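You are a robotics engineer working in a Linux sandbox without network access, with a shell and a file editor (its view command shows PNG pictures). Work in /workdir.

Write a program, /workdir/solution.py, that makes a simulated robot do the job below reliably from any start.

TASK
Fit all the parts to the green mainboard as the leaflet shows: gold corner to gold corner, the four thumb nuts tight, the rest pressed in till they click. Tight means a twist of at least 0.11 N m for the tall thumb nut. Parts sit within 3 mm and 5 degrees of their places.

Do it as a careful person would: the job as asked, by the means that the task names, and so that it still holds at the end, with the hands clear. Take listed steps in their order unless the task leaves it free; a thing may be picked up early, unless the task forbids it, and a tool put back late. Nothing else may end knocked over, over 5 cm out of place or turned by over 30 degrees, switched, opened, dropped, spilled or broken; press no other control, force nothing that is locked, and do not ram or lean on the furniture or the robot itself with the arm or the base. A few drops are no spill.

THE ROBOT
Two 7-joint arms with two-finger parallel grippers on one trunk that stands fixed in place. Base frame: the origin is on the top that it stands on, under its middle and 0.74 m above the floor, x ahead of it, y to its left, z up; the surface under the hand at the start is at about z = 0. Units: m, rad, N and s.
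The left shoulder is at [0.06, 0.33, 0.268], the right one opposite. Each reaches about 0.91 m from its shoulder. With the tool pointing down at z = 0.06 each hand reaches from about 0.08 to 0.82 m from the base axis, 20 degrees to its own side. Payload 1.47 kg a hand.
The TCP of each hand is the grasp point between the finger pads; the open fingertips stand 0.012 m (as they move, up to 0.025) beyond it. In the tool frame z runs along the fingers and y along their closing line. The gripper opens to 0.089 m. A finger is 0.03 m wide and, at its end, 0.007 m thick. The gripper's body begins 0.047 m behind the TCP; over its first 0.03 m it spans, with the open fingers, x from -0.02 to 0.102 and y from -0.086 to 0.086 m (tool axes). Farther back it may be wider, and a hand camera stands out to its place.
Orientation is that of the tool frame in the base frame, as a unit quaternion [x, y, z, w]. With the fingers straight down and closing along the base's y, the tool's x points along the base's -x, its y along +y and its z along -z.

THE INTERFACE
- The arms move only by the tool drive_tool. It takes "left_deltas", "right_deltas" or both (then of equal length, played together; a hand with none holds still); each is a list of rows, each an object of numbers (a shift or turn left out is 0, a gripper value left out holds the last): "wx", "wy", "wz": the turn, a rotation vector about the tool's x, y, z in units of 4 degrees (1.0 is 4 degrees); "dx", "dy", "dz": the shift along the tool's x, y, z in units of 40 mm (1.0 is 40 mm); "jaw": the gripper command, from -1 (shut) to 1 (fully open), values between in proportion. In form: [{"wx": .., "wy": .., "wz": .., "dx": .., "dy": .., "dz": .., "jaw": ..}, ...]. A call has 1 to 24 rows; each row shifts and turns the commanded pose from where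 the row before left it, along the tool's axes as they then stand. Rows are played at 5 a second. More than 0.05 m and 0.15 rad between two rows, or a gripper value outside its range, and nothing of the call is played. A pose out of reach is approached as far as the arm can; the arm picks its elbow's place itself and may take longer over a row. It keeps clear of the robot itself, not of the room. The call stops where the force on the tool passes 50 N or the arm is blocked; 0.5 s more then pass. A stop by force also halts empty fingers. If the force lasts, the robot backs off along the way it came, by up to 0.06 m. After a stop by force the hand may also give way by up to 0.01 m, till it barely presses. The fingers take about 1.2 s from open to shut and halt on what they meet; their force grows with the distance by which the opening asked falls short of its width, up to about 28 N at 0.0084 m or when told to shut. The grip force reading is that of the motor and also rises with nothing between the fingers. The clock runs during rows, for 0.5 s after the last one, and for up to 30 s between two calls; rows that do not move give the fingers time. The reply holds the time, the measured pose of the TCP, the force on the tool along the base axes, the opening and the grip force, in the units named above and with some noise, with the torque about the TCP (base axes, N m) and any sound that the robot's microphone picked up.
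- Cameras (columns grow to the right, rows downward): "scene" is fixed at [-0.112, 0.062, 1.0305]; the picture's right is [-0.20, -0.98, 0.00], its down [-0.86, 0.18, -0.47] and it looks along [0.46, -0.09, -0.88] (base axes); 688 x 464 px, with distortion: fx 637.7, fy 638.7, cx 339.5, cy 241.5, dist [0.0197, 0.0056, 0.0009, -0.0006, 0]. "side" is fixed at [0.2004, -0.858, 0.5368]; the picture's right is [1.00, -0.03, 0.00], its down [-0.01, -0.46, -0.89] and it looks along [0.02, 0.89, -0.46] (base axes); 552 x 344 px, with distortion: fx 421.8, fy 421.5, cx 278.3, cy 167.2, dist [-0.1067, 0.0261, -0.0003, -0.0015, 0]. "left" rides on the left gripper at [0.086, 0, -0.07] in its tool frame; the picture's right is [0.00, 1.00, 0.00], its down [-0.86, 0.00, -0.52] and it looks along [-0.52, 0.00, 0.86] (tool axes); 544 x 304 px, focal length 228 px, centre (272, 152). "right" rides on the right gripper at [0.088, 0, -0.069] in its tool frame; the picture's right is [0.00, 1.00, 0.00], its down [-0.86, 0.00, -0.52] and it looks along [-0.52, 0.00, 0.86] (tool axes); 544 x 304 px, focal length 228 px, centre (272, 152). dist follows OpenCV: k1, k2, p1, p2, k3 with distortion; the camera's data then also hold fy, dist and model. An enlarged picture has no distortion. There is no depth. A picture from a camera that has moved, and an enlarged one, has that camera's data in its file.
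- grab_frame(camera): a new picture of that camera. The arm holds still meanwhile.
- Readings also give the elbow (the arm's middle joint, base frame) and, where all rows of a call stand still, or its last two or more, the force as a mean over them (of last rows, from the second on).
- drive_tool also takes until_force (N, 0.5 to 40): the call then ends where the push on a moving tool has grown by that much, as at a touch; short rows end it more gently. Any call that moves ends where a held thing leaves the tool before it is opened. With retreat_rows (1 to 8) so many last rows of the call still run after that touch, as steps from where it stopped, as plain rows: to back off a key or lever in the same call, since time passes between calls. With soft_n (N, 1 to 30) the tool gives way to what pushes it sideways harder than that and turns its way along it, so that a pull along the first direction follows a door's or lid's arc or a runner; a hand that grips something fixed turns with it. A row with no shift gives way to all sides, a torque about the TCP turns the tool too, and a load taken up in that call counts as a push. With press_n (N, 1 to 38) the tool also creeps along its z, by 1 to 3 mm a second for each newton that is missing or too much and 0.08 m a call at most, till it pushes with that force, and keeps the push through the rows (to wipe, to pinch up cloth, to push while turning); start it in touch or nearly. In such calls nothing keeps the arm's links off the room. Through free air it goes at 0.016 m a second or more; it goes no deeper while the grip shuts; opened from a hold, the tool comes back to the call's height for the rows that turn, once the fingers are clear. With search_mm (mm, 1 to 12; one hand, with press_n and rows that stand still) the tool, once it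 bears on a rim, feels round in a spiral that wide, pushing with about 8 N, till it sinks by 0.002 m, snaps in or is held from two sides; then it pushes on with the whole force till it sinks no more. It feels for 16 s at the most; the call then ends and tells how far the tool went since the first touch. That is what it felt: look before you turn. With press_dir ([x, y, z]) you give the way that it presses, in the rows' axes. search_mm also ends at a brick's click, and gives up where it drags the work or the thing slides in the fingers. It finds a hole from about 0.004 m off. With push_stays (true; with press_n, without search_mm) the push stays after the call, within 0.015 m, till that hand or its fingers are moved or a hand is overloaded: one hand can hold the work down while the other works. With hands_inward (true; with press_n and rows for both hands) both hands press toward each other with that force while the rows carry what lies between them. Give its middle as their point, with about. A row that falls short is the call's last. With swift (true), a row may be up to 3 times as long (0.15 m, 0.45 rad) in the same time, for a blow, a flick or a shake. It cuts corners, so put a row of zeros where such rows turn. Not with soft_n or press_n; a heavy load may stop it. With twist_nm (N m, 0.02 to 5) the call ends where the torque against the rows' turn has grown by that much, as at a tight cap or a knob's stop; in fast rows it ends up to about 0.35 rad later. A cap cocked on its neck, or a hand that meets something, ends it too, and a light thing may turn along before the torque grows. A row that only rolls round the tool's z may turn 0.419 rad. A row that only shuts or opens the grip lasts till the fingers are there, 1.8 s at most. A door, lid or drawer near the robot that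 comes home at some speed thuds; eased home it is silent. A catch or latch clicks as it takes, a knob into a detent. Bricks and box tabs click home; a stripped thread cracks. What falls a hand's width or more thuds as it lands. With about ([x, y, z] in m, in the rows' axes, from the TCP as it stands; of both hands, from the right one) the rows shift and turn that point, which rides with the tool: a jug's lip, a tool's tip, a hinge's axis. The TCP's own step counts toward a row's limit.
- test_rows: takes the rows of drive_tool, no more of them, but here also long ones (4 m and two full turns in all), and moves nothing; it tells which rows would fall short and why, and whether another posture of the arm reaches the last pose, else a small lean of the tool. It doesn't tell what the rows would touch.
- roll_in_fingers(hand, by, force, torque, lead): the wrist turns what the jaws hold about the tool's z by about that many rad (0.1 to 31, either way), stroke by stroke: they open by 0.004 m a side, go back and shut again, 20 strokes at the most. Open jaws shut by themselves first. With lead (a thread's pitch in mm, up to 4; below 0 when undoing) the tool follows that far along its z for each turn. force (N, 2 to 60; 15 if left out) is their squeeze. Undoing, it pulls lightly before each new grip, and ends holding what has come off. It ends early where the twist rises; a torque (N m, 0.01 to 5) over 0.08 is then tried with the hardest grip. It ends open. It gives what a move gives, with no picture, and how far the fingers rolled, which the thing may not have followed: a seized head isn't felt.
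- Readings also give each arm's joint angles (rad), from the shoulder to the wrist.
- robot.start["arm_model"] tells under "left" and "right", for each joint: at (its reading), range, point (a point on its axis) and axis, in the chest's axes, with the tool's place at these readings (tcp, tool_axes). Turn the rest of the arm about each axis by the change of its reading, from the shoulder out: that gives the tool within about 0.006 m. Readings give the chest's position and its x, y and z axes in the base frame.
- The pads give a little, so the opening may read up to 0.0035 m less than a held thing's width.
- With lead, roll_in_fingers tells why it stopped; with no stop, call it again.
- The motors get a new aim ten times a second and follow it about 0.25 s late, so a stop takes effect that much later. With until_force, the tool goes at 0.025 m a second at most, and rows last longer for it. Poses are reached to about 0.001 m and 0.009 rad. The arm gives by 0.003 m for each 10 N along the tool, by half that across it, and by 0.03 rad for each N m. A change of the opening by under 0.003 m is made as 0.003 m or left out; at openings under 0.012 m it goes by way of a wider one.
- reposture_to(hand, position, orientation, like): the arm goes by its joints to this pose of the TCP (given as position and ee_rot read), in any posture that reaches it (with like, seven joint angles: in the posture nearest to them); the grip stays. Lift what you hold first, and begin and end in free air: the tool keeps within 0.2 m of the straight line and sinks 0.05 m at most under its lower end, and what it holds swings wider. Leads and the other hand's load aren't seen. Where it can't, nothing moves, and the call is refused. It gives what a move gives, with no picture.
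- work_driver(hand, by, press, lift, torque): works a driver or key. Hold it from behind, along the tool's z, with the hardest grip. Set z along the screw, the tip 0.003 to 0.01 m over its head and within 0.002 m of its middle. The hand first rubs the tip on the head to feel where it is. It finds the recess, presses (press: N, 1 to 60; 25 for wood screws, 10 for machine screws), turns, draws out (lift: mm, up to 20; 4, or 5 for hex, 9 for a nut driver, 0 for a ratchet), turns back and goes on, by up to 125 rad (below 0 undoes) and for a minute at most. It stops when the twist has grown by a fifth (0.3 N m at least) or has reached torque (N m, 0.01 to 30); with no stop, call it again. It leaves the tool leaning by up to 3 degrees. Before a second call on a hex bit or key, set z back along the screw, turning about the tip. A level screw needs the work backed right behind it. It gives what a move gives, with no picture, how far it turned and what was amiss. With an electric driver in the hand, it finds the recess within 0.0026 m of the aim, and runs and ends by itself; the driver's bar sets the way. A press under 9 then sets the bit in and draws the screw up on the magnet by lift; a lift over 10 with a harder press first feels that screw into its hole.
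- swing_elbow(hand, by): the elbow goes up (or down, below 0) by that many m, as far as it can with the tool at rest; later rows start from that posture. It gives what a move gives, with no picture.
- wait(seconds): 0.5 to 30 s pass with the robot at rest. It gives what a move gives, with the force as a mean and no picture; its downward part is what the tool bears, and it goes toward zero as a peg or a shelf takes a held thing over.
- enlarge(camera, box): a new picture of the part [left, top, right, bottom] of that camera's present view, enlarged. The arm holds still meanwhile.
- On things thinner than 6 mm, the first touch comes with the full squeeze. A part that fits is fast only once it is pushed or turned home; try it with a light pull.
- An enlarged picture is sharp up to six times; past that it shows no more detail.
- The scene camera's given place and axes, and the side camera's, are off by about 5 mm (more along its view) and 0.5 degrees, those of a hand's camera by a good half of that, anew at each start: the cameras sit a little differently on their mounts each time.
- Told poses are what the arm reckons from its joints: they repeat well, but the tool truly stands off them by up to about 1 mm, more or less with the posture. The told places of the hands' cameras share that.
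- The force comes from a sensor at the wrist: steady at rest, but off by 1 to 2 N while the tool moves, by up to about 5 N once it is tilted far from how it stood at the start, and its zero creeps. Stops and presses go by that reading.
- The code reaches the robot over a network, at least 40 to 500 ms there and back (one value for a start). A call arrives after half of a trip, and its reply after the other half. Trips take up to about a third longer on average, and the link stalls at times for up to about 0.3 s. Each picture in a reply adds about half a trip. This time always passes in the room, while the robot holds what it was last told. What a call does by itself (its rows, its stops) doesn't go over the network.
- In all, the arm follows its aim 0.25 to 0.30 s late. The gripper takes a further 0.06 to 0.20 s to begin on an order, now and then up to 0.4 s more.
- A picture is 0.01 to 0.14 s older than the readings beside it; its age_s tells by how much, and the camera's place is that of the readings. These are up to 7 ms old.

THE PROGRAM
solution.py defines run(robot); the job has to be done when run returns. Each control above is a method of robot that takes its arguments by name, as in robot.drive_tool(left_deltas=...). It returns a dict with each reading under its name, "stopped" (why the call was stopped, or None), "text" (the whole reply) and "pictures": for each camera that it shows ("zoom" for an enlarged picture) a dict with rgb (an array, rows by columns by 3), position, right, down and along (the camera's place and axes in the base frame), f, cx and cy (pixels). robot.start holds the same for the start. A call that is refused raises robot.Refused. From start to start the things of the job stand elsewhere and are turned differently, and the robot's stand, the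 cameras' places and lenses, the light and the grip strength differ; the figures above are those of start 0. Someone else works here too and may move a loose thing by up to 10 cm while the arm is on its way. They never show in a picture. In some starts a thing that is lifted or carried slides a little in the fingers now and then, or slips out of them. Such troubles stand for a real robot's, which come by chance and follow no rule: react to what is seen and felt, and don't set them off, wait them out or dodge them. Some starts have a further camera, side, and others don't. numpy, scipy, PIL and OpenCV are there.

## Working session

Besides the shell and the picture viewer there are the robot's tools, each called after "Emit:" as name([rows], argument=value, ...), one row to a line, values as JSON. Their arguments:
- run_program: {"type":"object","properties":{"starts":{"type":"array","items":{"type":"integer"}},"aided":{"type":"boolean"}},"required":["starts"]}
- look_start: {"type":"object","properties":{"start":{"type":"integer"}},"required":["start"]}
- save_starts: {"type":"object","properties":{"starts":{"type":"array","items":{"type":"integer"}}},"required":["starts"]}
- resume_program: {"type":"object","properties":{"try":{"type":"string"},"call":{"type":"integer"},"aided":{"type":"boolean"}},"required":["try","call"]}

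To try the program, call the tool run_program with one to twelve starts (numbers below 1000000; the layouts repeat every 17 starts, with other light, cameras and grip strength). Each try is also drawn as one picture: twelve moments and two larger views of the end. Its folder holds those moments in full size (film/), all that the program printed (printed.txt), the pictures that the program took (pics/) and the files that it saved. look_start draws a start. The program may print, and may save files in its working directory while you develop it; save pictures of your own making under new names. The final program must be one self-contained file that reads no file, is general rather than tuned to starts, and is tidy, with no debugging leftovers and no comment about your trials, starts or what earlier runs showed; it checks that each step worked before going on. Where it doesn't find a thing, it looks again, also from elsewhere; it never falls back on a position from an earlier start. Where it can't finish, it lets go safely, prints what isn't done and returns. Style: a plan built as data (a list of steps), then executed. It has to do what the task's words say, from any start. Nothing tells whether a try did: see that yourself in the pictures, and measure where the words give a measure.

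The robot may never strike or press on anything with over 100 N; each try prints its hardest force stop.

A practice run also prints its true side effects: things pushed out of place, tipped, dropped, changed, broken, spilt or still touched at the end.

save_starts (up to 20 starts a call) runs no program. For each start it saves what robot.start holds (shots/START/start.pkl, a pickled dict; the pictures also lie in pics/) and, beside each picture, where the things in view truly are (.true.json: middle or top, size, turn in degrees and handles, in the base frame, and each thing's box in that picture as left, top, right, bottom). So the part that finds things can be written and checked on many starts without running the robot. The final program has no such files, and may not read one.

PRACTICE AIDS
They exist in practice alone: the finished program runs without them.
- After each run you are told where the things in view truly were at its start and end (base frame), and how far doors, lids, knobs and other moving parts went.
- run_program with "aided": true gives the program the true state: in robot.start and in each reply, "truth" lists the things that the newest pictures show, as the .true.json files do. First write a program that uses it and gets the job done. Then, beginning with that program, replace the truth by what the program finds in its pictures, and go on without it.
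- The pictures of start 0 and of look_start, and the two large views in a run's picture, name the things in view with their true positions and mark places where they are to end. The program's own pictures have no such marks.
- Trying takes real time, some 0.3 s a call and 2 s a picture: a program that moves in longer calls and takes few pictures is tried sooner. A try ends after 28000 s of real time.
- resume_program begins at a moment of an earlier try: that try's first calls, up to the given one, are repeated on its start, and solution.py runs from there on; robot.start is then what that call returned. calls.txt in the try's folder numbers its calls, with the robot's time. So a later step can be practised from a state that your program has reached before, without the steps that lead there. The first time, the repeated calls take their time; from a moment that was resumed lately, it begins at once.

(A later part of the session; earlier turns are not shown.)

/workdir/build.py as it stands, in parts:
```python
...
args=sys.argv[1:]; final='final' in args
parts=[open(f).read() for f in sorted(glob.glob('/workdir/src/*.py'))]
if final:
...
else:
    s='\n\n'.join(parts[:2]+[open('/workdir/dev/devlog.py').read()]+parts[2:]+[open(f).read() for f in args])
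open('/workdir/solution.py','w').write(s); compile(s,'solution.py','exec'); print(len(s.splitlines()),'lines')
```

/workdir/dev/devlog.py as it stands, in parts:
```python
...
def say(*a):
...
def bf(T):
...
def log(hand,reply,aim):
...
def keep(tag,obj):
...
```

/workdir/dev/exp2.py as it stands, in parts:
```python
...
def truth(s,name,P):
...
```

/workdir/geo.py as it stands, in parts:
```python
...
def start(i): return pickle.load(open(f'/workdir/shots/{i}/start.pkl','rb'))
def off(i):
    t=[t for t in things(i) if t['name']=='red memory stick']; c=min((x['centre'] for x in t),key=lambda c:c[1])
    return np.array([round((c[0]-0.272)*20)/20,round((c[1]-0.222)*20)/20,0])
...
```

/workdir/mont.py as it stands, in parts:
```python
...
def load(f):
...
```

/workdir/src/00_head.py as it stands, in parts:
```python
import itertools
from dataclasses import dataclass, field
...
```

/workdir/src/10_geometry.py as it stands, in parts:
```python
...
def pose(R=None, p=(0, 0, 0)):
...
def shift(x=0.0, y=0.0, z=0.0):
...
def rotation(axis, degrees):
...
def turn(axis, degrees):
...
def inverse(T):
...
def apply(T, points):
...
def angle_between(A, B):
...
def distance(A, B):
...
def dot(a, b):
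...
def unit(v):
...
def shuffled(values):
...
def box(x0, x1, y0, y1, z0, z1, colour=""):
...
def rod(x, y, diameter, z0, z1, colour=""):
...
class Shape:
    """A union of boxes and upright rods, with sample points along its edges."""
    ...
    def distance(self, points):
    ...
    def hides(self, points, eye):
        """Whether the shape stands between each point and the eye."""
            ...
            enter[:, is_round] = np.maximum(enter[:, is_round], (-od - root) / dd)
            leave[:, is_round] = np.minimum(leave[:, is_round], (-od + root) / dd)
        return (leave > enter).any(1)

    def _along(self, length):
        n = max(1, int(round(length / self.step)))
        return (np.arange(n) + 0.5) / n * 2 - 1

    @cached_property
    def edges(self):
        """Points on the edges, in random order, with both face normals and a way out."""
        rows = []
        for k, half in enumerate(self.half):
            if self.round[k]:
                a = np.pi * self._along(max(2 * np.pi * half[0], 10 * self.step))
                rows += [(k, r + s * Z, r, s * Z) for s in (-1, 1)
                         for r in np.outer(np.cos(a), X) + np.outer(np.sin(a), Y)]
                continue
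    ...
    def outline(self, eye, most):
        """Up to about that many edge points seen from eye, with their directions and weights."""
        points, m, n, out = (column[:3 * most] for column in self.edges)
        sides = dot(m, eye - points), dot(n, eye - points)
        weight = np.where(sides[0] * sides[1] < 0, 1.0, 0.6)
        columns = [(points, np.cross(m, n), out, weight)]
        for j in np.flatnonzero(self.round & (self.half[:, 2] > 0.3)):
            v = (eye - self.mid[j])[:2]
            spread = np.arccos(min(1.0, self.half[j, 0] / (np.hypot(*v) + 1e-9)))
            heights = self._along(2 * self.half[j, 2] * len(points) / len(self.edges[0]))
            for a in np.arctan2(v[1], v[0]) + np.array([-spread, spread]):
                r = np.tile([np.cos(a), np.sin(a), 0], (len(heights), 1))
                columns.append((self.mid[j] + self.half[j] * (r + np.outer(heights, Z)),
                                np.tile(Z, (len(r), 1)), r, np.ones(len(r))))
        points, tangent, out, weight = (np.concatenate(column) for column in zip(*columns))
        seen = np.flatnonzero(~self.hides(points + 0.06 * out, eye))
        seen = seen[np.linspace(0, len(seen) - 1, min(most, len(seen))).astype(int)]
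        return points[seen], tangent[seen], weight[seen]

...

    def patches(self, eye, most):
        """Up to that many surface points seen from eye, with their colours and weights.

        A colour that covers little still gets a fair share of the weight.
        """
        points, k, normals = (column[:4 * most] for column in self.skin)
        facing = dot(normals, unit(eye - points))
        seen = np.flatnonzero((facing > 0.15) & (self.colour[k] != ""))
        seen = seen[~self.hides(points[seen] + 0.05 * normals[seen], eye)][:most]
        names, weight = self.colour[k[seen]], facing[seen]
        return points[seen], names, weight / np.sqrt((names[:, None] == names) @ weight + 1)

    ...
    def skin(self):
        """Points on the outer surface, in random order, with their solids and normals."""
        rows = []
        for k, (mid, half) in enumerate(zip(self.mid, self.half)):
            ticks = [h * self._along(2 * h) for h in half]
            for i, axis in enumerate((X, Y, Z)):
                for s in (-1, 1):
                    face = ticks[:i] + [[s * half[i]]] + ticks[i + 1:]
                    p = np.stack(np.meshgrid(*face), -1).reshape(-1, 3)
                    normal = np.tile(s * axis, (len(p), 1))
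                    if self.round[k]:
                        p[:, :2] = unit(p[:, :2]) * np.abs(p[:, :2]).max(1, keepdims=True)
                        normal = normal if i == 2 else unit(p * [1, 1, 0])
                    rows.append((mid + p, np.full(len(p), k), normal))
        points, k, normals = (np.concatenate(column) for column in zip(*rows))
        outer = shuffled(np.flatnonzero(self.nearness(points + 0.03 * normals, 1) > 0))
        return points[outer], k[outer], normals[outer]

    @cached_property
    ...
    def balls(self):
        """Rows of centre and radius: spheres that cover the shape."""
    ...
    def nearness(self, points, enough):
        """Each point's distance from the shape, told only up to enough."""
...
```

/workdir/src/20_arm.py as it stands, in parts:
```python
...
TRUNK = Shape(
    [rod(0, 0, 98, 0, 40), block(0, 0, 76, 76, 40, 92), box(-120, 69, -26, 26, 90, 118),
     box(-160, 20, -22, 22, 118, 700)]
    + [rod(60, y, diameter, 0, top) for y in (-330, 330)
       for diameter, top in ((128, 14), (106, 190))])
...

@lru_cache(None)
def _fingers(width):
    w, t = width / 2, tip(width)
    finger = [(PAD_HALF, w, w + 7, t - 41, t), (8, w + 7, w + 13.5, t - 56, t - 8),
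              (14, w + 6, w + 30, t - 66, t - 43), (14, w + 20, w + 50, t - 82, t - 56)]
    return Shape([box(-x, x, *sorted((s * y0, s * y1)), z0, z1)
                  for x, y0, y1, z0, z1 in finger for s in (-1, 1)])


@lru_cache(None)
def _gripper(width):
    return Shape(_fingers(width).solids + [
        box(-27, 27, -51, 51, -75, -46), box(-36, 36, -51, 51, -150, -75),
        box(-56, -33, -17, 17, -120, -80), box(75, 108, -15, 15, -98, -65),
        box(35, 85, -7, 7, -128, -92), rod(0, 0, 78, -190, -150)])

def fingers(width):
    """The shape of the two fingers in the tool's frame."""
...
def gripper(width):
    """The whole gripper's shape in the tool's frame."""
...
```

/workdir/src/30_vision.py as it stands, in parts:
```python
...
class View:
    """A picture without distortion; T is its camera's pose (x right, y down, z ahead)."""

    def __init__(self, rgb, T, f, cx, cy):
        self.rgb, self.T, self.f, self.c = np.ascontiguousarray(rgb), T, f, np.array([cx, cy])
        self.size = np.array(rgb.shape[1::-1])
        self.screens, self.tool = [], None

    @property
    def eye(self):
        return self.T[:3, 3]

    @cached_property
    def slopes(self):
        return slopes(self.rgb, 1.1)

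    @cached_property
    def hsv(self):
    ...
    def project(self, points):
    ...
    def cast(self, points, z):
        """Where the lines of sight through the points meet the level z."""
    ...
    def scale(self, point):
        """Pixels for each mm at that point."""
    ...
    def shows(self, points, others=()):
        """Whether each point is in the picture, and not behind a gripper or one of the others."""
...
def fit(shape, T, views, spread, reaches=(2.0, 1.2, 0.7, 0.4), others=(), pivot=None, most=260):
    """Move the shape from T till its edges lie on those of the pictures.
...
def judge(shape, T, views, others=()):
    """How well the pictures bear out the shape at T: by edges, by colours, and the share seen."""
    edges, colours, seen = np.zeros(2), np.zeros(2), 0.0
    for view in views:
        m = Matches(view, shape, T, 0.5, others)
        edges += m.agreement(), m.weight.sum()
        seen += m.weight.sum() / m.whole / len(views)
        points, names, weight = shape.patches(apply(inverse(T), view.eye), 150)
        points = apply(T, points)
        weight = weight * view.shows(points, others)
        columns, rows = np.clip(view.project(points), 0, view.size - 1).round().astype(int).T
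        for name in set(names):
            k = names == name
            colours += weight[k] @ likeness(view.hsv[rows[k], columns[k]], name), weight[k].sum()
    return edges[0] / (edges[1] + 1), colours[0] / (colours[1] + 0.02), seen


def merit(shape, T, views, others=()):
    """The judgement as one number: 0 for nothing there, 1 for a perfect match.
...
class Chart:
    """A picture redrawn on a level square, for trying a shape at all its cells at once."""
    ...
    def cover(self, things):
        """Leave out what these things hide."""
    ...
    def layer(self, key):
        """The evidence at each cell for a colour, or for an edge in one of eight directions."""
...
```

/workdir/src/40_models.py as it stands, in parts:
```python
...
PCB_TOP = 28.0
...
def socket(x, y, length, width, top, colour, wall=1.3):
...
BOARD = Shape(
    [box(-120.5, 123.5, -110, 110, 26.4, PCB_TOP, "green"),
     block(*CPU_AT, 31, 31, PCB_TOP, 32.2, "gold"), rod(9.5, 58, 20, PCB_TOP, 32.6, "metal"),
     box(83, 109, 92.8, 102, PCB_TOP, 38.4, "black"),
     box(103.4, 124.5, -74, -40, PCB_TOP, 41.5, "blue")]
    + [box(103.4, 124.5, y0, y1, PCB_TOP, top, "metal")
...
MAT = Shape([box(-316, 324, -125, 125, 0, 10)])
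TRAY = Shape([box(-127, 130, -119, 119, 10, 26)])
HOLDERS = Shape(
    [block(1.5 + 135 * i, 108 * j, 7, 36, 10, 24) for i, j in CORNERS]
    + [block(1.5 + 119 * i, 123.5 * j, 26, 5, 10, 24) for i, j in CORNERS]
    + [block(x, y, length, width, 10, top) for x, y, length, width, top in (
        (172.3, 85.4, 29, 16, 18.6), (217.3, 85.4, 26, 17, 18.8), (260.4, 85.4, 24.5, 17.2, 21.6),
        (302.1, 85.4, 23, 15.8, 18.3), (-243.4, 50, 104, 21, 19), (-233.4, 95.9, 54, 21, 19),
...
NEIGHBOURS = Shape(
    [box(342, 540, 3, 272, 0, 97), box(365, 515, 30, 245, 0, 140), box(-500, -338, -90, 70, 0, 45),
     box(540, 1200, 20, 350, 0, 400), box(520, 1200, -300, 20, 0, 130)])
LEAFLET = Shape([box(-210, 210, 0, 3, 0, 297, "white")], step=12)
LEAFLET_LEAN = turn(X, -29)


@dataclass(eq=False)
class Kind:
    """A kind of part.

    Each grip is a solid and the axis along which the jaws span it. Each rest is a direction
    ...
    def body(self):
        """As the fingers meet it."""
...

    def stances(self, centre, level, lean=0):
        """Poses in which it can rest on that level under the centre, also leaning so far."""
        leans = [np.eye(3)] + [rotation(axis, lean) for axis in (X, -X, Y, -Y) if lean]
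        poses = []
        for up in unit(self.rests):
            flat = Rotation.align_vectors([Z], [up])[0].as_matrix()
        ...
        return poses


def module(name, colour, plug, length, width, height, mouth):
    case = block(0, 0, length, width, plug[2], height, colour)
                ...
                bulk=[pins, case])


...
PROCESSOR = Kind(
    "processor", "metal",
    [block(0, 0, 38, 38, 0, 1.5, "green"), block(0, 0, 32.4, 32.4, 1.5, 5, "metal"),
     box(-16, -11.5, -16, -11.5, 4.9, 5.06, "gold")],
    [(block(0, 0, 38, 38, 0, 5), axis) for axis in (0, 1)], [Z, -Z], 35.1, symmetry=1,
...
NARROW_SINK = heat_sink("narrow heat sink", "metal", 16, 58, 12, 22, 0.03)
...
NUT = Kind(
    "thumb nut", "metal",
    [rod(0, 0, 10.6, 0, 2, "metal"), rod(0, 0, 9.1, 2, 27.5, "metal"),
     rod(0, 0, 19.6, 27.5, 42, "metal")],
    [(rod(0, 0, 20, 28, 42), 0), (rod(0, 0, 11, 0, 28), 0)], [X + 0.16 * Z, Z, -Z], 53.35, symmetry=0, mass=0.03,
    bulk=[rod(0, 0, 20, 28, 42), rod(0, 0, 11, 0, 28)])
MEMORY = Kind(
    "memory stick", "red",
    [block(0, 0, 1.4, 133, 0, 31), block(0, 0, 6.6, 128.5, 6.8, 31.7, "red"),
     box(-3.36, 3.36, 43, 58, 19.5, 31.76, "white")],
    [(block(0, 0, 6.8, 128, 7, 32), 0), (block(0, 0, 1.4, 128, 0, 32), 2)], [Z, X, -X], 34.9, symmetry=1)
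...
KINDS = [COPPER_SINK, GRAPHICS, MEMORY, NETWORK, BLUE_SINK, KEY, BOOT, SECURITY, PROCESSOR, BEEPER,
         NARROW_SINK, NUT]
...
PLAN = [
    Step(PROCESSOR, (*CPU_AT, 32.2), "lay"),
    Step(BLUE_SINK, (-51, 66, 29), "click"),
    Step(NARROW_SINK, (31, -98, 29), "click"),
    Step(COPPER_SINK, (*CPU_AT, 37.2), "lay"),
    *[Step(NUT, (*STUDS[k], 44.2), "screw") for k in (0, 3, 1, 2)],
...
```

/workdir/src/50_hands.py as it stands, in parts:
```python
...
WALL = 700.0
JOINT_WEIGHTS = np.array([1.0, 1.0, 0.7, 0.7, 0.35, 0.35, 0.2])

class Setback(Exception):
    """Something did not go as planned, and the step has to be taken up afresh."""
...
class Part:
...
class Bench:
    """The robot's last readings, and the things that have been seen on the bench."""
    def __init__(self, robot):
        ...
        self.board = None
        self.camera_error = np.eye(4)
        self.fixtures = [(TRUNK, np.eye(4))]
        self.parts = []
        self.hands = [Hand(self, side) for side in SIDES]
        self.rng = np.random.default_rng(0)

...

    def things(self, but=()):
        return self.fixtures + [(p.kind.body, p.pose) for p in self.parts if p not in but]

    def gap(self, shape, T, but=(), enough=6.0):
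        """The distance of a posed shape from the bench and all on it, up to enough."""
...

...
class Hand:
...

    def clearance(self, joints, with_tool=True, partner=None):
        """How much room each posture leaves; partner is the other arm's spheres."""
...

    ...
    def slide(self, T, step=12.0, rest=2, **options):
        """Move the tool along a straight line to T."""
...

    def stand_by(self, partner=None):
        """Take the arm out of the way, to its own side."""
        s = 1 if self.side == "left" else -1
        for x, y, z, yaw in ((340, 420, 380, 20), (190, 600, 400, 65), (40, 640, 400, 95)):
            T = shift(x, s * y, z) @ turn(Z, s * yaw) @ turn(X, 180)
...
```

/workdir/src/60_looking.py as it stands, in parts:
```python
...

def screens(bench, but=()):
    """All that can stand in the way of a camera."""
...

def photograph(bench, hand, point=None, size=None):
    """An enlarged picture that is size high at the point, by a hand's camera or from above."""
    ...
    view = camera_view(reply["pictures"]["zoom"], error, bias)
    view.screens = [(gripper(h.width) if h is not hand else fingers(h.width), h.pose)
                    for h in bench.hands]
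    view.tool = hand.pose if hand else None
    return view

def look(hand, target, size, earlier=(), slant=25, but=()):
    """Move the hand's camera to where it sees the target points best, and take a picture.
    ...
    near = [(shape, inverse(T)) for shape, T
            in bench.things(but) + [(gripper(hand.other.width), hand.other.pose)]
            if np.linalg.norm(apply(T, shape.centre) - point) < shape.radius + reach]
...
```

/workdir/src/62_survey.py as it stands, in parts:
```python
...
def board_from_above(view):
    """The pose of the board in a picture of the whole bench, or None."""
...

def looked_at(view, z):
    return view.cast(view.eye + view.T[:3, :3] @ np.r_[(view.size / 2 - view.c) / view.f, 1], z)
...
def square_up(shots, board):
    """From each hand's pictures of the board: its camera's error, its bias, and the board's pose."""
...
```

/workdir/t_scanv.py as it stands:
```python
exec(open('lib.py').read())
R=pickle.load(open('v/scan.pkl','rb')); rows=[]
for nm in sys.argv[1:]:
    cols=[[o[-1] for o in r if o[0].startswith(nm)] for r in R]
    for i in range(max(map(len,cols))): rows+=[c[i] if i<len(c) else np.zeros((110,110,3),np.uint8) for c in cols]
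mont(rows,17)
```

View /workdir/v/a.png

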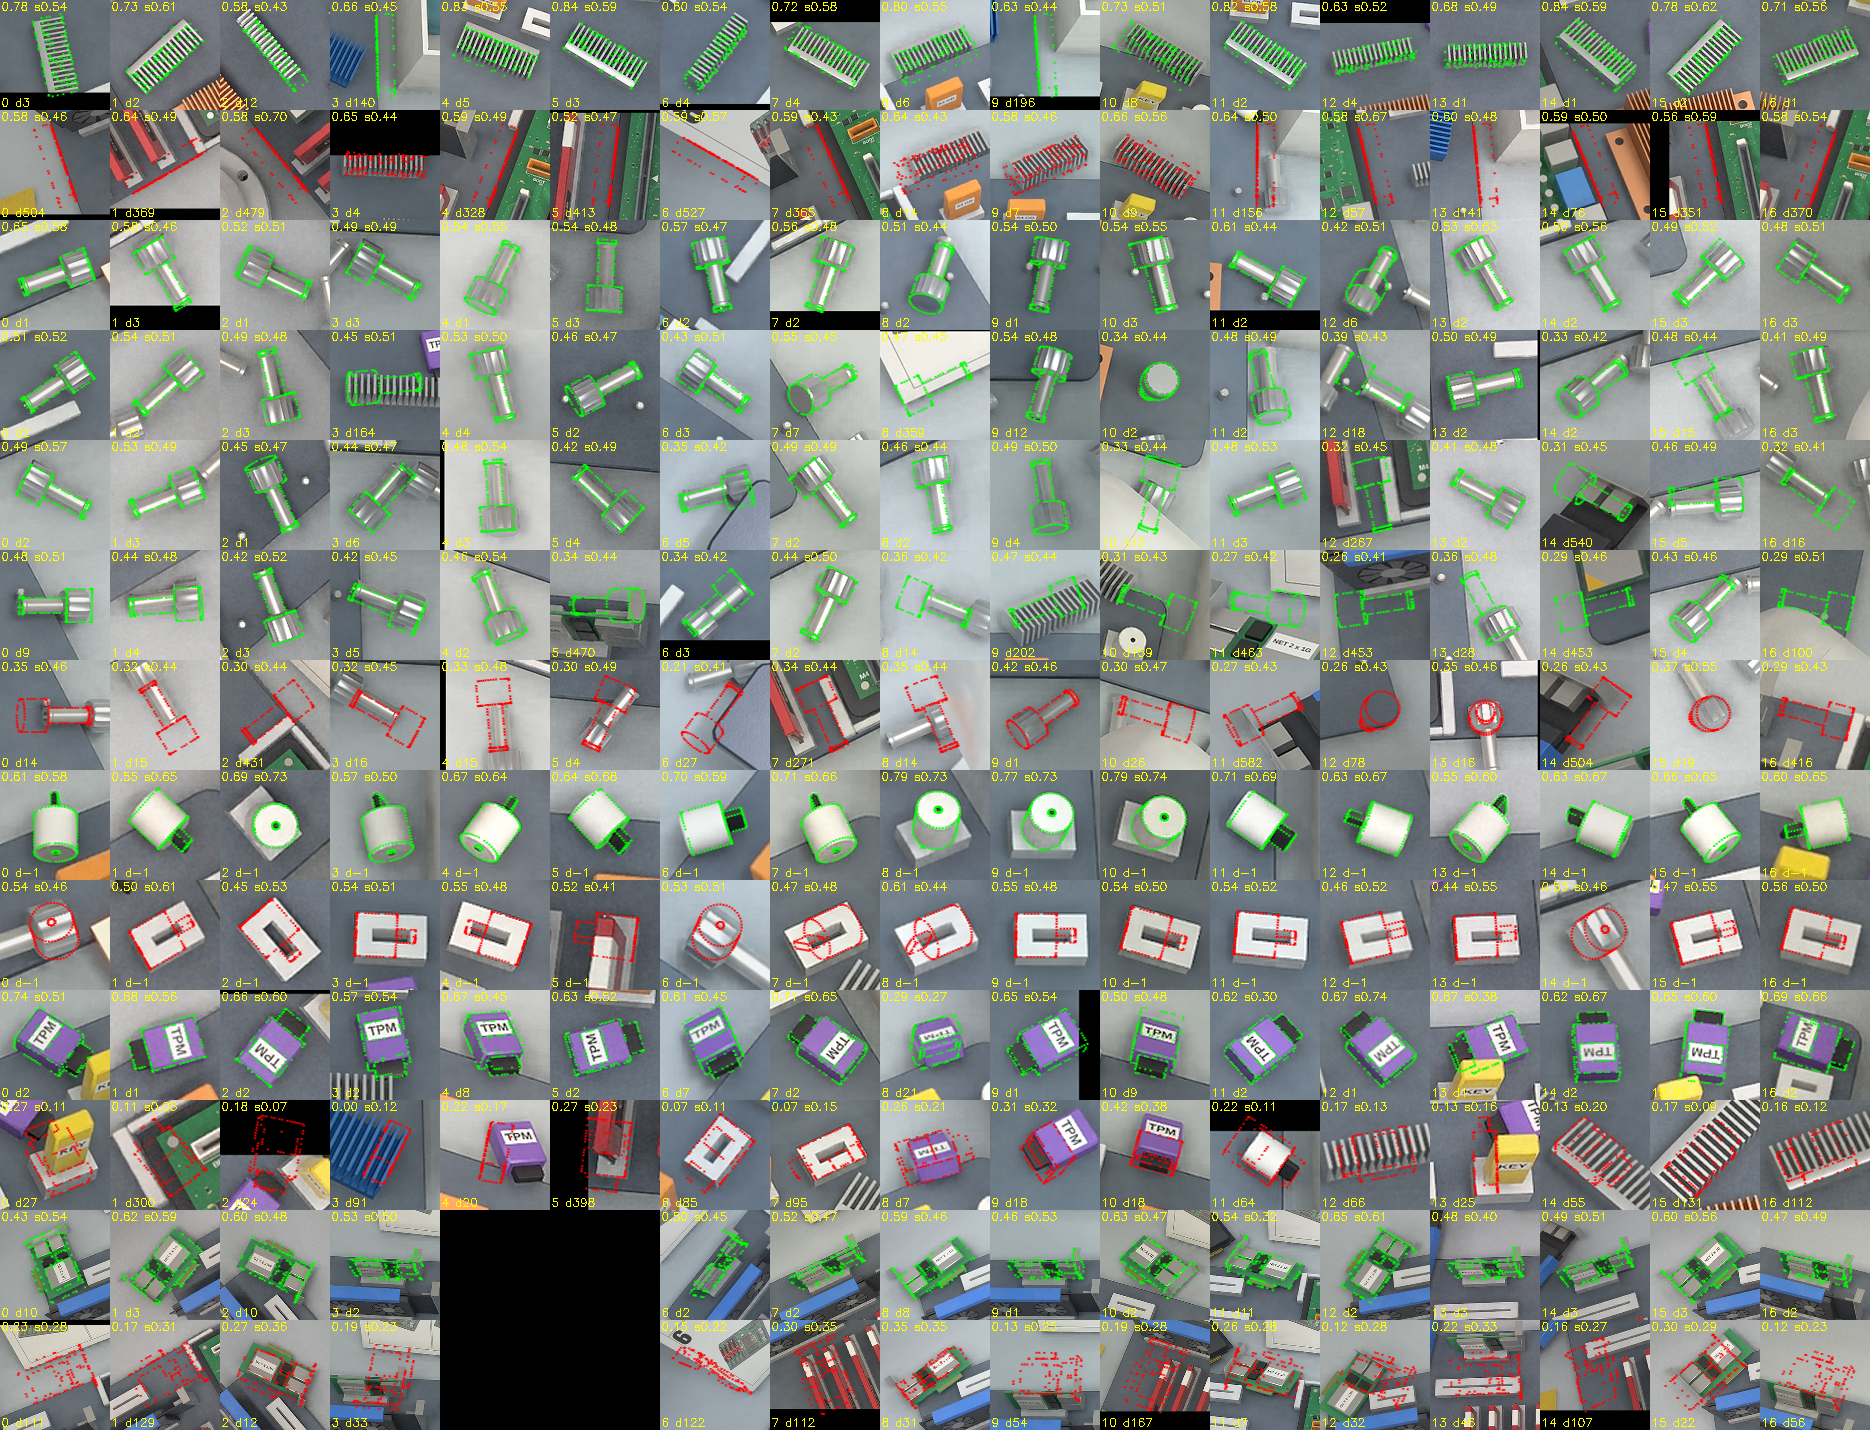

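```bash
cd /workdir && python3 - <<'E'
s=open('src/10_geometry.py').read()
s=s.replace('''        sides = dot(m, eye - points), dot(n, eye - points)
        weight = np.where(sides[0] * sides[1] < 0, 1.0, 0.6)
''','''        sides = np.sort([dot(m, unit(eye - points)), dot(n, unit(eye - points))], 0)
        weight = np.where(sides[0] < 0, 1.0, np.minimum(3 * sides[0], 0.6))
''')
a=s.index("    def patches("); b=s.index("    @cached_property\n    def skin")
s=s[:a]+'''    def patches(self, eye, most):
        """Up to that many surface points seen from eye, with their colours and weights."""
        points, colours, normals = (column[:4 * most] for column in self.skin)
        facing = dot(normals, unit(eye - points))
        seen = np.flatnonzero(facing > 0.15)
        seen = seen[~self.hides(points[seen] + 0.05 * normals[seen], eye)][:most]
        return points[seen], colours[seen], facing[seen]

'''+s[b:]
s=s.replace('''        """Points on the outer surface, in random order, with their solids and normals."""''','''        """Points on the surface with their colours and normals, the rare colours early."""''')
s=s.replace('''        outer = shuffled(np.flatnonzero(self.nearness(points + 0.03 * normals, 1) > 0))
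        return points[outer], k[outer], normals[outer]
''','''        colours = self.colour[k]
        outer = np.flatnonzero((self.nearness(points + 0.03 * normals, 1) > 0) & (colours != ""))
        _, group, counts = np.unique(colours[outer], return_inverse=True, return_counts=True)
        outer = outer[np.argsort(shuffled(len(outer)) * np.sqrt(counts[group]))]
        return points[outer], colours[outer], normals[outer]
''')
open('src/10_geometry.py','w').write(s)

s=open('src/30_vision.py').read()
s=s.replace("colours[0] / (colours[1] + 0.02)","colours[0] / (colours[1] + 0.5)")
open('src/30_vision.py','w').write(s)

s=open('src/40_models.py').read()
a=s.index("    @cached_property\n    def area"); b=s.index("    @property\n    def pitch")
s=s[:a]+s[b:]
a=s.index("    def stances("); b=s.index("def module(")
s=s[:a]+'''    @lru_cache(None)
    def stances(self, leaning):
        """Poses in which it can rest on the level 0 over the origin, or also lean there."""
        lean = min(25, 800 / self.shape.radius)
        leans = [np.eye(3)] + [rotation(axis, lean) for axis in (X, -X, Y, -Y) if leaning]
        poses = []
        for up, R in itertools.product(unit(self.rests), leans):
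            T = pose(R @ Rotation.align_vectors([Z], [up])[0].as_matrix()) @ shift(*-self.shape.centre)
            T[2, 3] -= apply(T, self.body.wire)[:, 2].min()
            ways = self.symmetry if abs(up[2]) > 0.99 else 1
            poses += [turn(Z, yaw) @ T for yaw in range(0, 360 // (ways or 4), 10 if ways else 45)]
        return np.array(poses)


'''+s[b:]
s=s.replace('box(-16, -11.5, -16, -11.5, 4.9, 5.06, "gold")','box(-16, -11, -16, -11, 4.9, 5.06, "gold")')
open('src/40_models.py','w').write(s)

s=open('src/50_hands.py').read()
s=s.replace('''        self.parts = []
''','''        self.parts, self.mirages = [], []
''')
s=s.replace('''    def gap(self, shape, T''','''    def loose(self, kind=None):
        return [p for p in self.parts if p.step is None and kind in (None, p.kind)]

    def missing(self, kind):
        return sum(s.kind is kind for s in PLAN) - sum(p.kind is kind for p in self.parts)

    def level(self, point):
        """The height on which a thing would lie at this point."""
        x, y, _ = apply(inverse(self.board), point)
        under = [shape.high[2] + 2 for shape in (MAT, TRAY) if shape.distance(np.array([x, y, 10])) <= 0]
        return max(under, default=0)

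    def gap(self, shape, T''')
s=s.replace('''    def clearance(self, joints''','''    def screens(self):
        """The shapes with which the arm and its gripper can stand in a camera's way."""
        links = Shape([rod(x, y, 1.7 * r, z - 0.8 * r, z + 0.8 * r)
                       for (x, y, z), r in zip(*self.balls(self.joints, False))])
        return [(links, np.eye(4)), (gripper(self.width), self.pose)]

    def clearance(self, joints''')
open('src/50_hands.py','w').write(s)

s=open('src/60_looking.py').read()
a=s.index("def screens("); b=s.index("def photograph(")
s=s[:a]+s[b:]
s=s.replace('''    view.screens = [(gripper(h.width) if h is not hand else fingers(h.width), h.pose)
                    for h in bench.hands]
    view.tool = hand.pose if hand else None
''','''    for h in bench.hands:
        view.screens += [(fingers(h.width), h.pose)] if h is hand else h.screens()
    dump(view, hand)  # DEV
''')
s=s.replace("in bench.things(but) + [(gripper(hand.other.width), hand.other.pose)]","in bench.things(but) + hand.other.screens()")
open('src/60_looking.py','w').write(s)
s=open('src/30_vision.py').read()
s=s.replace("self.screens, self.tool = [], None","self.screens = []")
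open('src/30_vision.py','w').write(s)

s=open('src/62_survey.py').read()
s=s.replace('''def looked_at(view, z):''','''def leaflet_from_above(view, board):
    """The pose of the leaflet that stands behind the board, or None."""
    chart = Chart(view, apply(board, (0, 260, 120)), 330, 3.0).cover([(MAT, board)])
    stances = [board @ shift(0, 190) @ turn(Z, a) @ LEAFLET_LEAN for a in range(-20, 21, 2)]
    fits = []
    for _, T in chart.search(LEAFLET, stances, 2, detail=160)[:12]:
        foot = view.cast(T[:3, 3], 0)
        fits.append(fit(LEAFLET, pose(T[:3, :3], foot), [view], (10, 10, 0.1, 0.7, 0.1, 3),
                        (4, 3, 2, 1.5), pivot=pose(board[:3, :3], foot)))
    best = max(fits, key=lambda T: judge(LEAFLET, T, [view])[0])
    return best if judge(LEAFLET, best, [view])[0] > 0.5 else None


def looked_at(view, z):''')
s+='''

def get_bearings(bench):
    """Find the board and what stands round it, and square all the cameras up with the board."""
    for hand in bench.hands:
        hand.slide(shift(z=max(400 - hand.pose[2, 3], 0)) @ hand.aim, step=30, rest=0)
    bench.fixtures = [(TRUNK, np.eye(4)), (UNSEEN, np.eye(4))]
    for place in range(len(WAITING_PLACES)):
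        for hand in bench.hands:
            hand.stand_by(first=place)
        above = photograph(bench, None)
        board = board_from_above(above)
        leaflet = None if board is None else leaflet_from_above(above, board)
        if leaflet is not None:
            break
    if board is None:
        raise Setback("the mainboard is not to be seen")
    behind = (LEAFLET_ROOM, board) if leaflet is None else (LEAFLET, leaflet)
    bench.furnish(board, behind)
    bench.fixtures.append((PARTS_ROOM, board))
    shots = [[], []]
    for hand, views in zip(bench.hands, shots):
        for size, slant, x, y in ((250, 15, 0, 0), (130, 40, 30, -20), (130, 25, 0, 50),
                                  (130, 40, 30, -20), (130, 25, 0, 0)):
            views.append(look(hand, apply(board, [(x, y, 65)]), size, views, slant))
        hand.stand_by()
    errors, true_board = square_up(shots, board)
    for hand, (error, bias) in zip(bench.hands, errors):
        hand.camera_error, hand.bias = hand.camera_error @ error, hand.bias + bias
        hand.aim = shift(*bias) @ hand.aim
    closer = photograph(bench, None, apply(board, (0, 0, PCB_TOP)), 260)
    amend = true_board @ inverse(
        fit(BOARD, board, [above, closer], (5, 5, 10, 0.6, 0.6, 0.6), (2, 1.2, 0.8, 0.5), most=900))
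    bench.camera_error = bench.camera_error @ inverse(above.T) @ amend @ above.T
    above.T = amend @ above.T
    leaflet = leaflet_from_above(above, true_board)
    bench.furnish(true_board, behind if leaflet is None else (LEAFLET, leaflet))
'''
open('src/62_survey.py','w').write(s)

s=open('src/50_hands.py').read()
s=s.replace('''    def things(self, but=()):''','''    def furnish(self, board, leaflet):
        self.board = board
        self.fixtures = [(TRUNK, np.eye(4)), leaflet] + [
            (shape, board) for shape in (BOARD, TRAY, MAT, HOLDERS, NEIGHBOURS)]

    def things(self, but=()):''')
s=s.replace('''    def stand_by(self, partner=None):''','''    def stand_by(self, partner=None, first=0):''')
s=s.replace("in ((340, 420, 380, 20), (190, 600, 400, 65), (40, 640, 400, 95)):","in WAITING_PLACES[first:]:")
s=s.replace('''JOINT_WEIGHTS =''','''WAITING_PLACES = ((340, 420, 380, 20), (190, 600, 400, 65), (40, 640, 400, 95))
JOINT_WEIGHTS =''',1)
open('src/50_hands.py','w').write(s)
s=open('src/40_models.py').read()
s=s.replace('''LEAFLET_LEAN = turn(X, -29)
''','''LEAFLET_LEAN = turn(X, -29)

# The room that is kept clear of as long as the leaflet, the parts or the bench are not yet seen.
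LEAFLET_ROOM = Shape([box(-320, 330, y, 420, 0, top) for y, top in ((135, 90), (185, 180), (235, 270))])
PARTS_ROOM = Shape([box(-400, 400, -200, 200, 0, 60)])
UNSEEN = Shape([box(140, 900, -900, 900, 0, 150), box(460, 900, -900, 900, 0, 300)])
''')
open('src/40_models.py','w').write(s)
E
cat > src/64_finding.py <<'E'
# ---------------------------------------------------------------------------
# Finding the parts
# ---------------------------------------------------------------------------

NEAR_SPOTS = [(x, y) for x in (-300, -100, 100, 300) for y in (-120, 100)]
FAR_SPOTS = [(x, y) for x in (-500, -300, -100, 100, 300, 500) for y in (-300, -120, 100, 300)
             if (x, y) not in NEAR_SPOTS]
SURE, PLAUSIBLE = 0.38, 0.25


def best_sighting(bench, kind, charts):
    """The merit and the pose of the likeliest part of this kind on the charts."""
    shape, others = kind.shape, bench.things()
    places = [(score, T, chart.view) for chart in charts if chart.pitch == kind.pitch
              and (chart.layer(kind.colour) > 0).sum() * chart.pitch ** 2 > 0.04 * shape.radius ** 2
              for score, T in chart.search(shape, shift(*chart.centre[:2], 10) @ kind.stances(False), 2)]
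    tried, best = [], (0.0, None)
    for _, T, view in sorted(places, key=lambda place: -place[0]):
        centre = apply(T, shape.centre)
        if len(tried) == 20:
            break
        if (sum(np.linalg.norm(centre - p) < 12 for p in tried) >= 5
                or any(k is kind and np.linalg.norm((centre - p)[:2]) < 12 for k, p in bench.mirages)):
            continue
        tried.append(centre)
        T = shift(*view.cast(centre, centre[2] - 10 + bench.level(centre)) - centre) @ T
        T = fit(shape, T, [view], (3, 3, 1, 12, 12, 6), (2.5, 1.5, 1.0, 0.6), most=120)
        if not any(clash(kind, T, part) for part in bench.parts):
            best = max(best, (merit(shape, T, [view], others), T), key=lambda item: item[0])
    return best


def clash(kind, T, part):
    """Whether a part of this kind at T would take the room of the known part."""
    points = apply(inverse(part.pose) @ T, kind.body.balls[:, :3])
    return (part.kind.body.distance(points) < 2).mean() > 0.3


def scan(bench, views, least, on_board=False):
    """Add those of the missing parts that the pictures show at least so clearly."""
    bare = (MAT, HOLDERS, BOARD, TRAY) if on_board else (MAT, HOLDERS)
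    known = [thing for thing in bench.things() if thing[0] not in bare]
    kinds = [kind for kind in KINDS if bench.missing(kind) > 0]
    charts = [Chart(view, looked_at(view, 20), 170, pitch).cover(known)
              for pitch in {kind.pitch for kind in kinds} for view in views]
    for kind in kinds:
        if kind in (NARROW_SINK, NUT):
            charts = [chart.cover([(HOLDERS, bench.board)]) for chart in charts]
        while bench.missing(kind) > 0:
            score, T = best_sighting(bench, kind, charts)
            say('SIGHT', kind.name, f'{score:.2f}', '' if T is None else bf(T))  # DEV
            if score < least:
                break
            bench.parts.append(Part(kind, T))
            charts = [chart.cover([(kind.body, T)]) for chart in charts]


def survey(bench, spots=NEAR_SPOTS):
    """Look from above: forget the parts that have gone, and add those that are missing."""
    for hand in bench.hands:
        hand.stand_by()
    views = [photograph(bench, None, apply(bench.board, (*at, 10)), 300) for at in spots]
    for part in bench.loose():
        shape, others = part.kind.shape, bench.things([part])
        view = max(views, key=lambda v: judge(shape, part.pose, [v], others)[2])
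        T = fit(shape, part.pose, [view], (2, 2, 1, 3, 3, 3), others=others)
        if judge(shape, T, [view], others)[2] > 0.6 and merit(shape, T, [view], others) < PLAUSIBLE:
            bench.parts.remove(part)
    scan(bench, views, SURE)
    return views


def sweep(bench, spots, done, least=SURE, on_board=False):
    """Look over these spots with the hands' cameras, till done says that it is enough."""
    for point in apply(bench.board, [(*at, 20) for at in spots]):
        if done():
            break
        hand = nearer_hand(bench, point)
        with suppress(Setback):
            hand.other.stand_by()
            scan(bench, [look(hand, point + 50 * np.array([X, Y, -X, -Y]), 200, slant=12)], least, on_board)


def nearer_hand(bench, point):
    return bench.hands[int(point[1] < 0)]


def search(bench, done):
    """Look for missing parts, ever wider and closer, till done says that it is enough."""
    views = survey(bench)

    def hidden_share(at):
        points = apply(bench.board, [(at[0] + x, at[1] + y, 10) for x in range(-90, 91, 30) for y in range(-60, 61, 30)])
        return 1 - np.any([view.shows(points, [(TRUNK, np.eye(4))]) for view in views], 0).mean()

    spots = sorted(((x, y) for x in (300, 150, 0, -150, -300) for y in (-160, -20, 120)),
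                   key=lambda at: -hidden_share(at))
    for stage in (lambda: sweep(bench, [at for at in spots if hidden_share(at) > 0.1], done),
                  lambda: scan(bench, views, SURE, True), lambda: scan(bench, views, PLAUSIBLE),
                  lambda: sweep(bench, spots, done, on_board=True), lambda: survey(bench, FAR_SPOTS),
                  lambda: sweep(bench, FAR_SPOTS, done), bench.mirages.clear):
        if not done():
            stage()


def meeting_point(views, points):
    """Where the two lines of sight through the points come closest, and by how much they miss."""
    a, b = (unit(point - view.eye) for view, point in zip(views, points))
    between, cosine = views[1].eye - views[0].eye, a @ b
    near = views[0].eye + a * (between @ (a - cosine * b)) / (1 - cosine ** 2)
    far = views[1].eye + b * (between @ (cosine * a - b)) / (1 - cosine ** 2)
    return (near + far) / 2, np.linalg.norm(near - far)


def guesses(bench, part, views):
    """Poses near the part's own that two pictures suggest, the best first."""
    kind, centre = part.kind, part.centre
    charts = [Chart(view, centre, kind.shape.radius + 30, 0.85 * kind.pitch) for view in views[:2]]
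    found = []
    for T in kind.stances(True):
        T = shift(*centre - apply(T, kind.shape.centre)) @ T
        for (first, A), (second, B) in itertools.product(*(
                chart.places(kind.shape, T, 1 + (kind in (NUT, MEMORY)), 60) for chart in charts)):
            point, miss = meeting_point(views[:2], [apply(P, kind.shape.centre) for P in (A, B)])
            score = first + second - 0.025 * miss - 0.004 * np.linalg.norm(point - centre)
            found.append((score, shift(*point - centre) @ T))
    return [T for _, T in sorted(found, key=lambda item: -item[0])]


def pinpoint(bench, part, views, settled=(), enough=1.0):
    """Set the part's pose as the pictures have it, and tell how well they bear it out.

    It cannot be where a settled part is. A first fit that is good enough ends the search.
    """
    kind, others = part.kind, bench.things([part])

    def tried(T):
        T = fit(kind.shape, T, views, (3, 3, 3, 10, 10, 10), (2.5, 1.6, 1.0, 0.6), others, most=130)
        barred = (any(clash(kind, T, p) for p in settled) or apply(T, kind.body.wire)[:, 2].min() < -4)
        moved = np.linalg.norm(apply(T, kind.shape.centre) - part.centre)
        return 0.0 if barred else merit(kind.shape, T, views, others) * min(1.0, 1.1 - moved / 100), T

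    results = [tried(part.pose)]
    if results[0][0] < enough:
        starts = []
        for T in guesses(bench, part, views)[:150]:
            if len(starts) < 14 and not any(clash(kind, T, p) for p in settled) and all(
                    angle_between(T, S) > 14 or distance(T, S) > 8 for S in starts):
                starts.append(T)
        results += map(tried, starts)
    score, T = max(results, key=lambda result: result[0])
    say('PIN', kind.name, np.array(sorted([r[0] for r in results])[::-1][:8]), f'first {results[0][0]:.2f}', bf(T))  # DEV
    if score > PLAUSIBLE:
        part.pose = fit(kind.shape, T, views, (1, 1, 1, 4, 4, 4), (0.8, 0.5, 0.35), others, most=400)
    return score


def examine(hand, part):
    """Take a close look at a loose part and at those next to it."""
    bench, views = hand.bench, []
    size = 2 * part.kind.shape.radius + 70
    for slant in (20, 35, 35):
        views.insert(0, look(hand, apply(part.pose, shuffled(part.kind.body.wire)[:30]), size, views, slant, [part]))
        if len(views) > 1 and pinpoint(bench, part, views) > SURE:
            break
    if merit(part.kind.shape, part.pose, views, bench.things([part])) < PLAUSIBLE:
        bench.parts.remove(part)
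        bench.mirages.append((part.kind, part.centre))
        raise Setback(f"the {part.kind.name} is not where it was seen")
    settled = [part]
    for other in bench.loose():
        if other is not part and gap(other.kind.body, other.pose, part.kind.body, part.pose, 35) < 35:
            if judge(other.kind.shape, other.pose, views, bench.things([other]))[2] > 0.4:
                if pinpoint(bench, other, views, settled, enough=0.5) > PLAUSIBLE:
                    settled.append(other)
    return views
E
sed -i 's/^import itertools$/import itertools\nfrom contextlib import suppress/' src/00_head.py
cat >> dev/devlog.py <<'E'
DUMP=[True]
def dump(v,hand):
    b=BB[0]
    if b is None or not DUMP[0]: return
    v.n=NN[0]+1
    keep(hand.side if hand else 'scene',dict(jpg=cv2.imencode('.png',v.rgb)[1],T=v.T,f=v.f,c=v.c,screens=[(s.solids,T) for s,T in v.screens],state=state(b),truth=b.reply.get('truth')))
def state(b):
    return dict(board=b.board,leaflet=[T for s,T in b.fixtures if s is LEAFLET],parts=[(KINDS.index(p.kind),p.pose,None if p.step is None else [s is p.step for s in PLAN].index(True)) for p in b.parts],
        hands=[dict(bias=h.bias,camera_error=h.camera_error,aim=h.aim,hold=h.hold,span=h.span,held=b.parts.index(h.held) if h.held else None) for h in b.hands],camera_error=b.camera_error,
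        reply={k:v for k,v in b.reply.items() if k not in('pictures','truth','arm_model')})
E
cat > dev/cap2.py <<'E'
def run(robot):
    import socket; print(socket.gethostname(),os.cpu_count(),os.getpid())
    b=Bench(robot); BB[0]=b
    get_bearings(b)
    search(b,lambda:len(b.parts)==len(PLAN))
    say('FOUND',len(b.parts)); seen=set()
    for kind in dict.fromkeys(s.kind for s in PLAN):
        for p in b.loose(kind)[:1 if kind is MEMORY else 4]:
            h=nearer_hand(b,p.centre)
            try:
                h.other.stand_by(); say('EXAMINE',kind.name,b.parts.index(p),NN[0]); examine(h,p)
            except Setback as e: say('SETBACK',e); print(e)
    keep('end',state(b))
    print('clock',b.reply['clock'],'cpu',time.process_time(),len(b.parts))
E
cat > lib.py <<'E'
import glob,pickle,os,sys,time
os.environ.setdefault('OMP_NUM_THREADS','1'); os.environ.setdefault('OPENBLAS_NUM_THREADS','1')
os.environ.setdefault('LOGF','/workdir/v/log.txt')
_fs=sorted(glob.glob('/workdir/src/*.py'))
for _f in _fs[:2]+['/workdir/dev/devlog.py']+_fs[2:]: exec(compile(open(_f).read(),_f,'exec'))
cv2.setNumThreads(1)
from mont import mont
import geo,truth
DUMP[0]=False
WB=np.array([[0,1,0],[-1,0,0],[0,0,1.]])
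def boardof(st): return pose(WB,geo.off(st%17)*1000+[320,60,0])
def overlay(v,items,gamma=0.75,r=10):
    im=np.ascontiguousarray((255*(v.rgb[:,:,::-1]/255)**gamma).astype(np.uint8))
    for it in items:
        sh,T=it[:2]; col=it[2] if len(it)>2 else (0,0,255)
        pp,t,w=sh.outline(apply(inverse(T),v.eye),it[3] if len(it)>3 else 500)
        for p in v.project(apply(T,pp)):
            if np.abs(p).max()<2000: cv2.circle(im,(int(p[0]*16),int(p[1]*16)),r,col,-1,cv2.LINE_AA,4)
    return im
def crop(v,P,size,out=150):
    s=v.scale(P); k=out/(size*s); c=v.project(P)
    M=np.array([[k,0,out/2-k*c[0]],[0,k,out/2-k*c[1]]]); rgb=cv2.warpAffine(cv2.GaussianBlur(v.rgb,(0,0),max(.3/k,.1)),M,(out,out),flags=cv2.INTER_CUBIC)
    cc=M@np.r_[v.c,1]; return View(rgb,v.T,v.f*k,*cc)
def label(im,t,y=11): cv2.putText(im,t,(1,y),0,.4,(0,255,255)); return im
def ldv(f):
    d=pickle.load(open(f,'rb')); v=View(d['rgb'] if 'rgb' in d else cv2.imdecode(d['jpg'],1),d['T'],d['f'],*d['c']); v.d=d; v.name=os.path.basename(f)[:-4]
    if 'screens' in d: v.screens=[(Shape(s),T) for s,T in d['screens']]
    else: v.screens=[(fingers(w) if d['tool'] is not None and distance(P,d['tool'])<1 else gripper(w),P) for w,P in d['hands']]
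    return v
def data(st,pat,run='01[12]'): return [ldv(f) for f in sorted(glob.glob(f'/workdir/runs/{run}_start{st}/*_{pat}.pkl'))]
def pic(d,n): return ldv(glob.glob(f'{d}/{n:03d}_*.pkl')[0])
def tiles_of(st):
    hs,B,C=pickle.load(open('/workdir/cal.pkl','rb'))[st]; vs=data(st,'whole')+data(st,'tile')
    for v in vs: v.T=C@v.T
    return B,vs
def restore(s,robot=None):
    class R: start=s['reply']
    b=Bench(robot or R); BB[0]=b; b.camera_error=s['camera_error']
    b.furnish(s['board'],(LEAFLET,s['leaflet'][0]) if s['leaflet'] else (LEAFLET_ROOM,s['board']))
    b.parts=[Part(KINDS[k],T,None if i is None else PLAN[i]) for k,T,i in s['parts']]
    for h,d in zip(b.hands,s['hands']):
        h.__dict__.update(d); h.held=None if d['held'] is None else b.parts[d['held']]
    return b
TN={'processor':'new processor','memory stick':'red memory stick','thumb nut':'tall thumb nut'}
E
cat > t_scan.py <<'E'
exec(open('lib.py').read())
def one(st):
    B,vs=tiles_of(st); L=leaflet_from_above(vs[0],B)
    class R: start=geo.start(st%17)
    b=Bench(R); BB[0]=b; b.furnish(B,(LEAFLET,L)); tr=truth.things(st%17); t=time.time(); out=[]
    global best_sighting
    bs=best_sighting
    def spy(b,k,ch):
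        m,T=bs(b,k,ch)
        if T is not None:
            p=apply(T,k.shape.centre); d=min([np.linalg.norm(1000*np.array(x['centre'])-p) for x in tr if x['name']==TN.get(k.name,k.name)],default=-1)
            v=min(vs[1:],key=lambda v:np.abs(v.project(p)/v.size-.5).max())
            out.append((k.name,m,d,label(label(overlay(crop(v,p,2.6*k.shape.radius,110),[(k.shape,T,(0,255,0) if m>SURE else (0,0,255),120)],r=7),f'{m:.2f}'),f'{st%17} d{d:.0f}',106)))
        return m,T
    best_sighting=spy; scan(b,vs[1:],PLAUSIBLE); best_sighting=bs
    print(st,f'{time.time()-t:.0f}s'); return out
if __name__=='__main__':
    from multiprocessing import Pool
    R=Pool(2).map(one,range(17,34),1); pickle.dump(R,open('v/scan.pkl','wb'))
E
time python3 t_scan.py | tr '\n' ' '; python3 t_scanv.py narrow thumb beeper secur netw graph copper blue proc lic boot mem
```

```text
18 15s 19 14s 21 16s 23 17s 25 15s 27 18s 29 17s 31 16s 33 16s 17 15s 20 15s 22 16s 24 17s 26 15s 28 17s 30 18s 32 16s 
real	2m25.486s
user	4m34.307s
sys	0m0.569s
```

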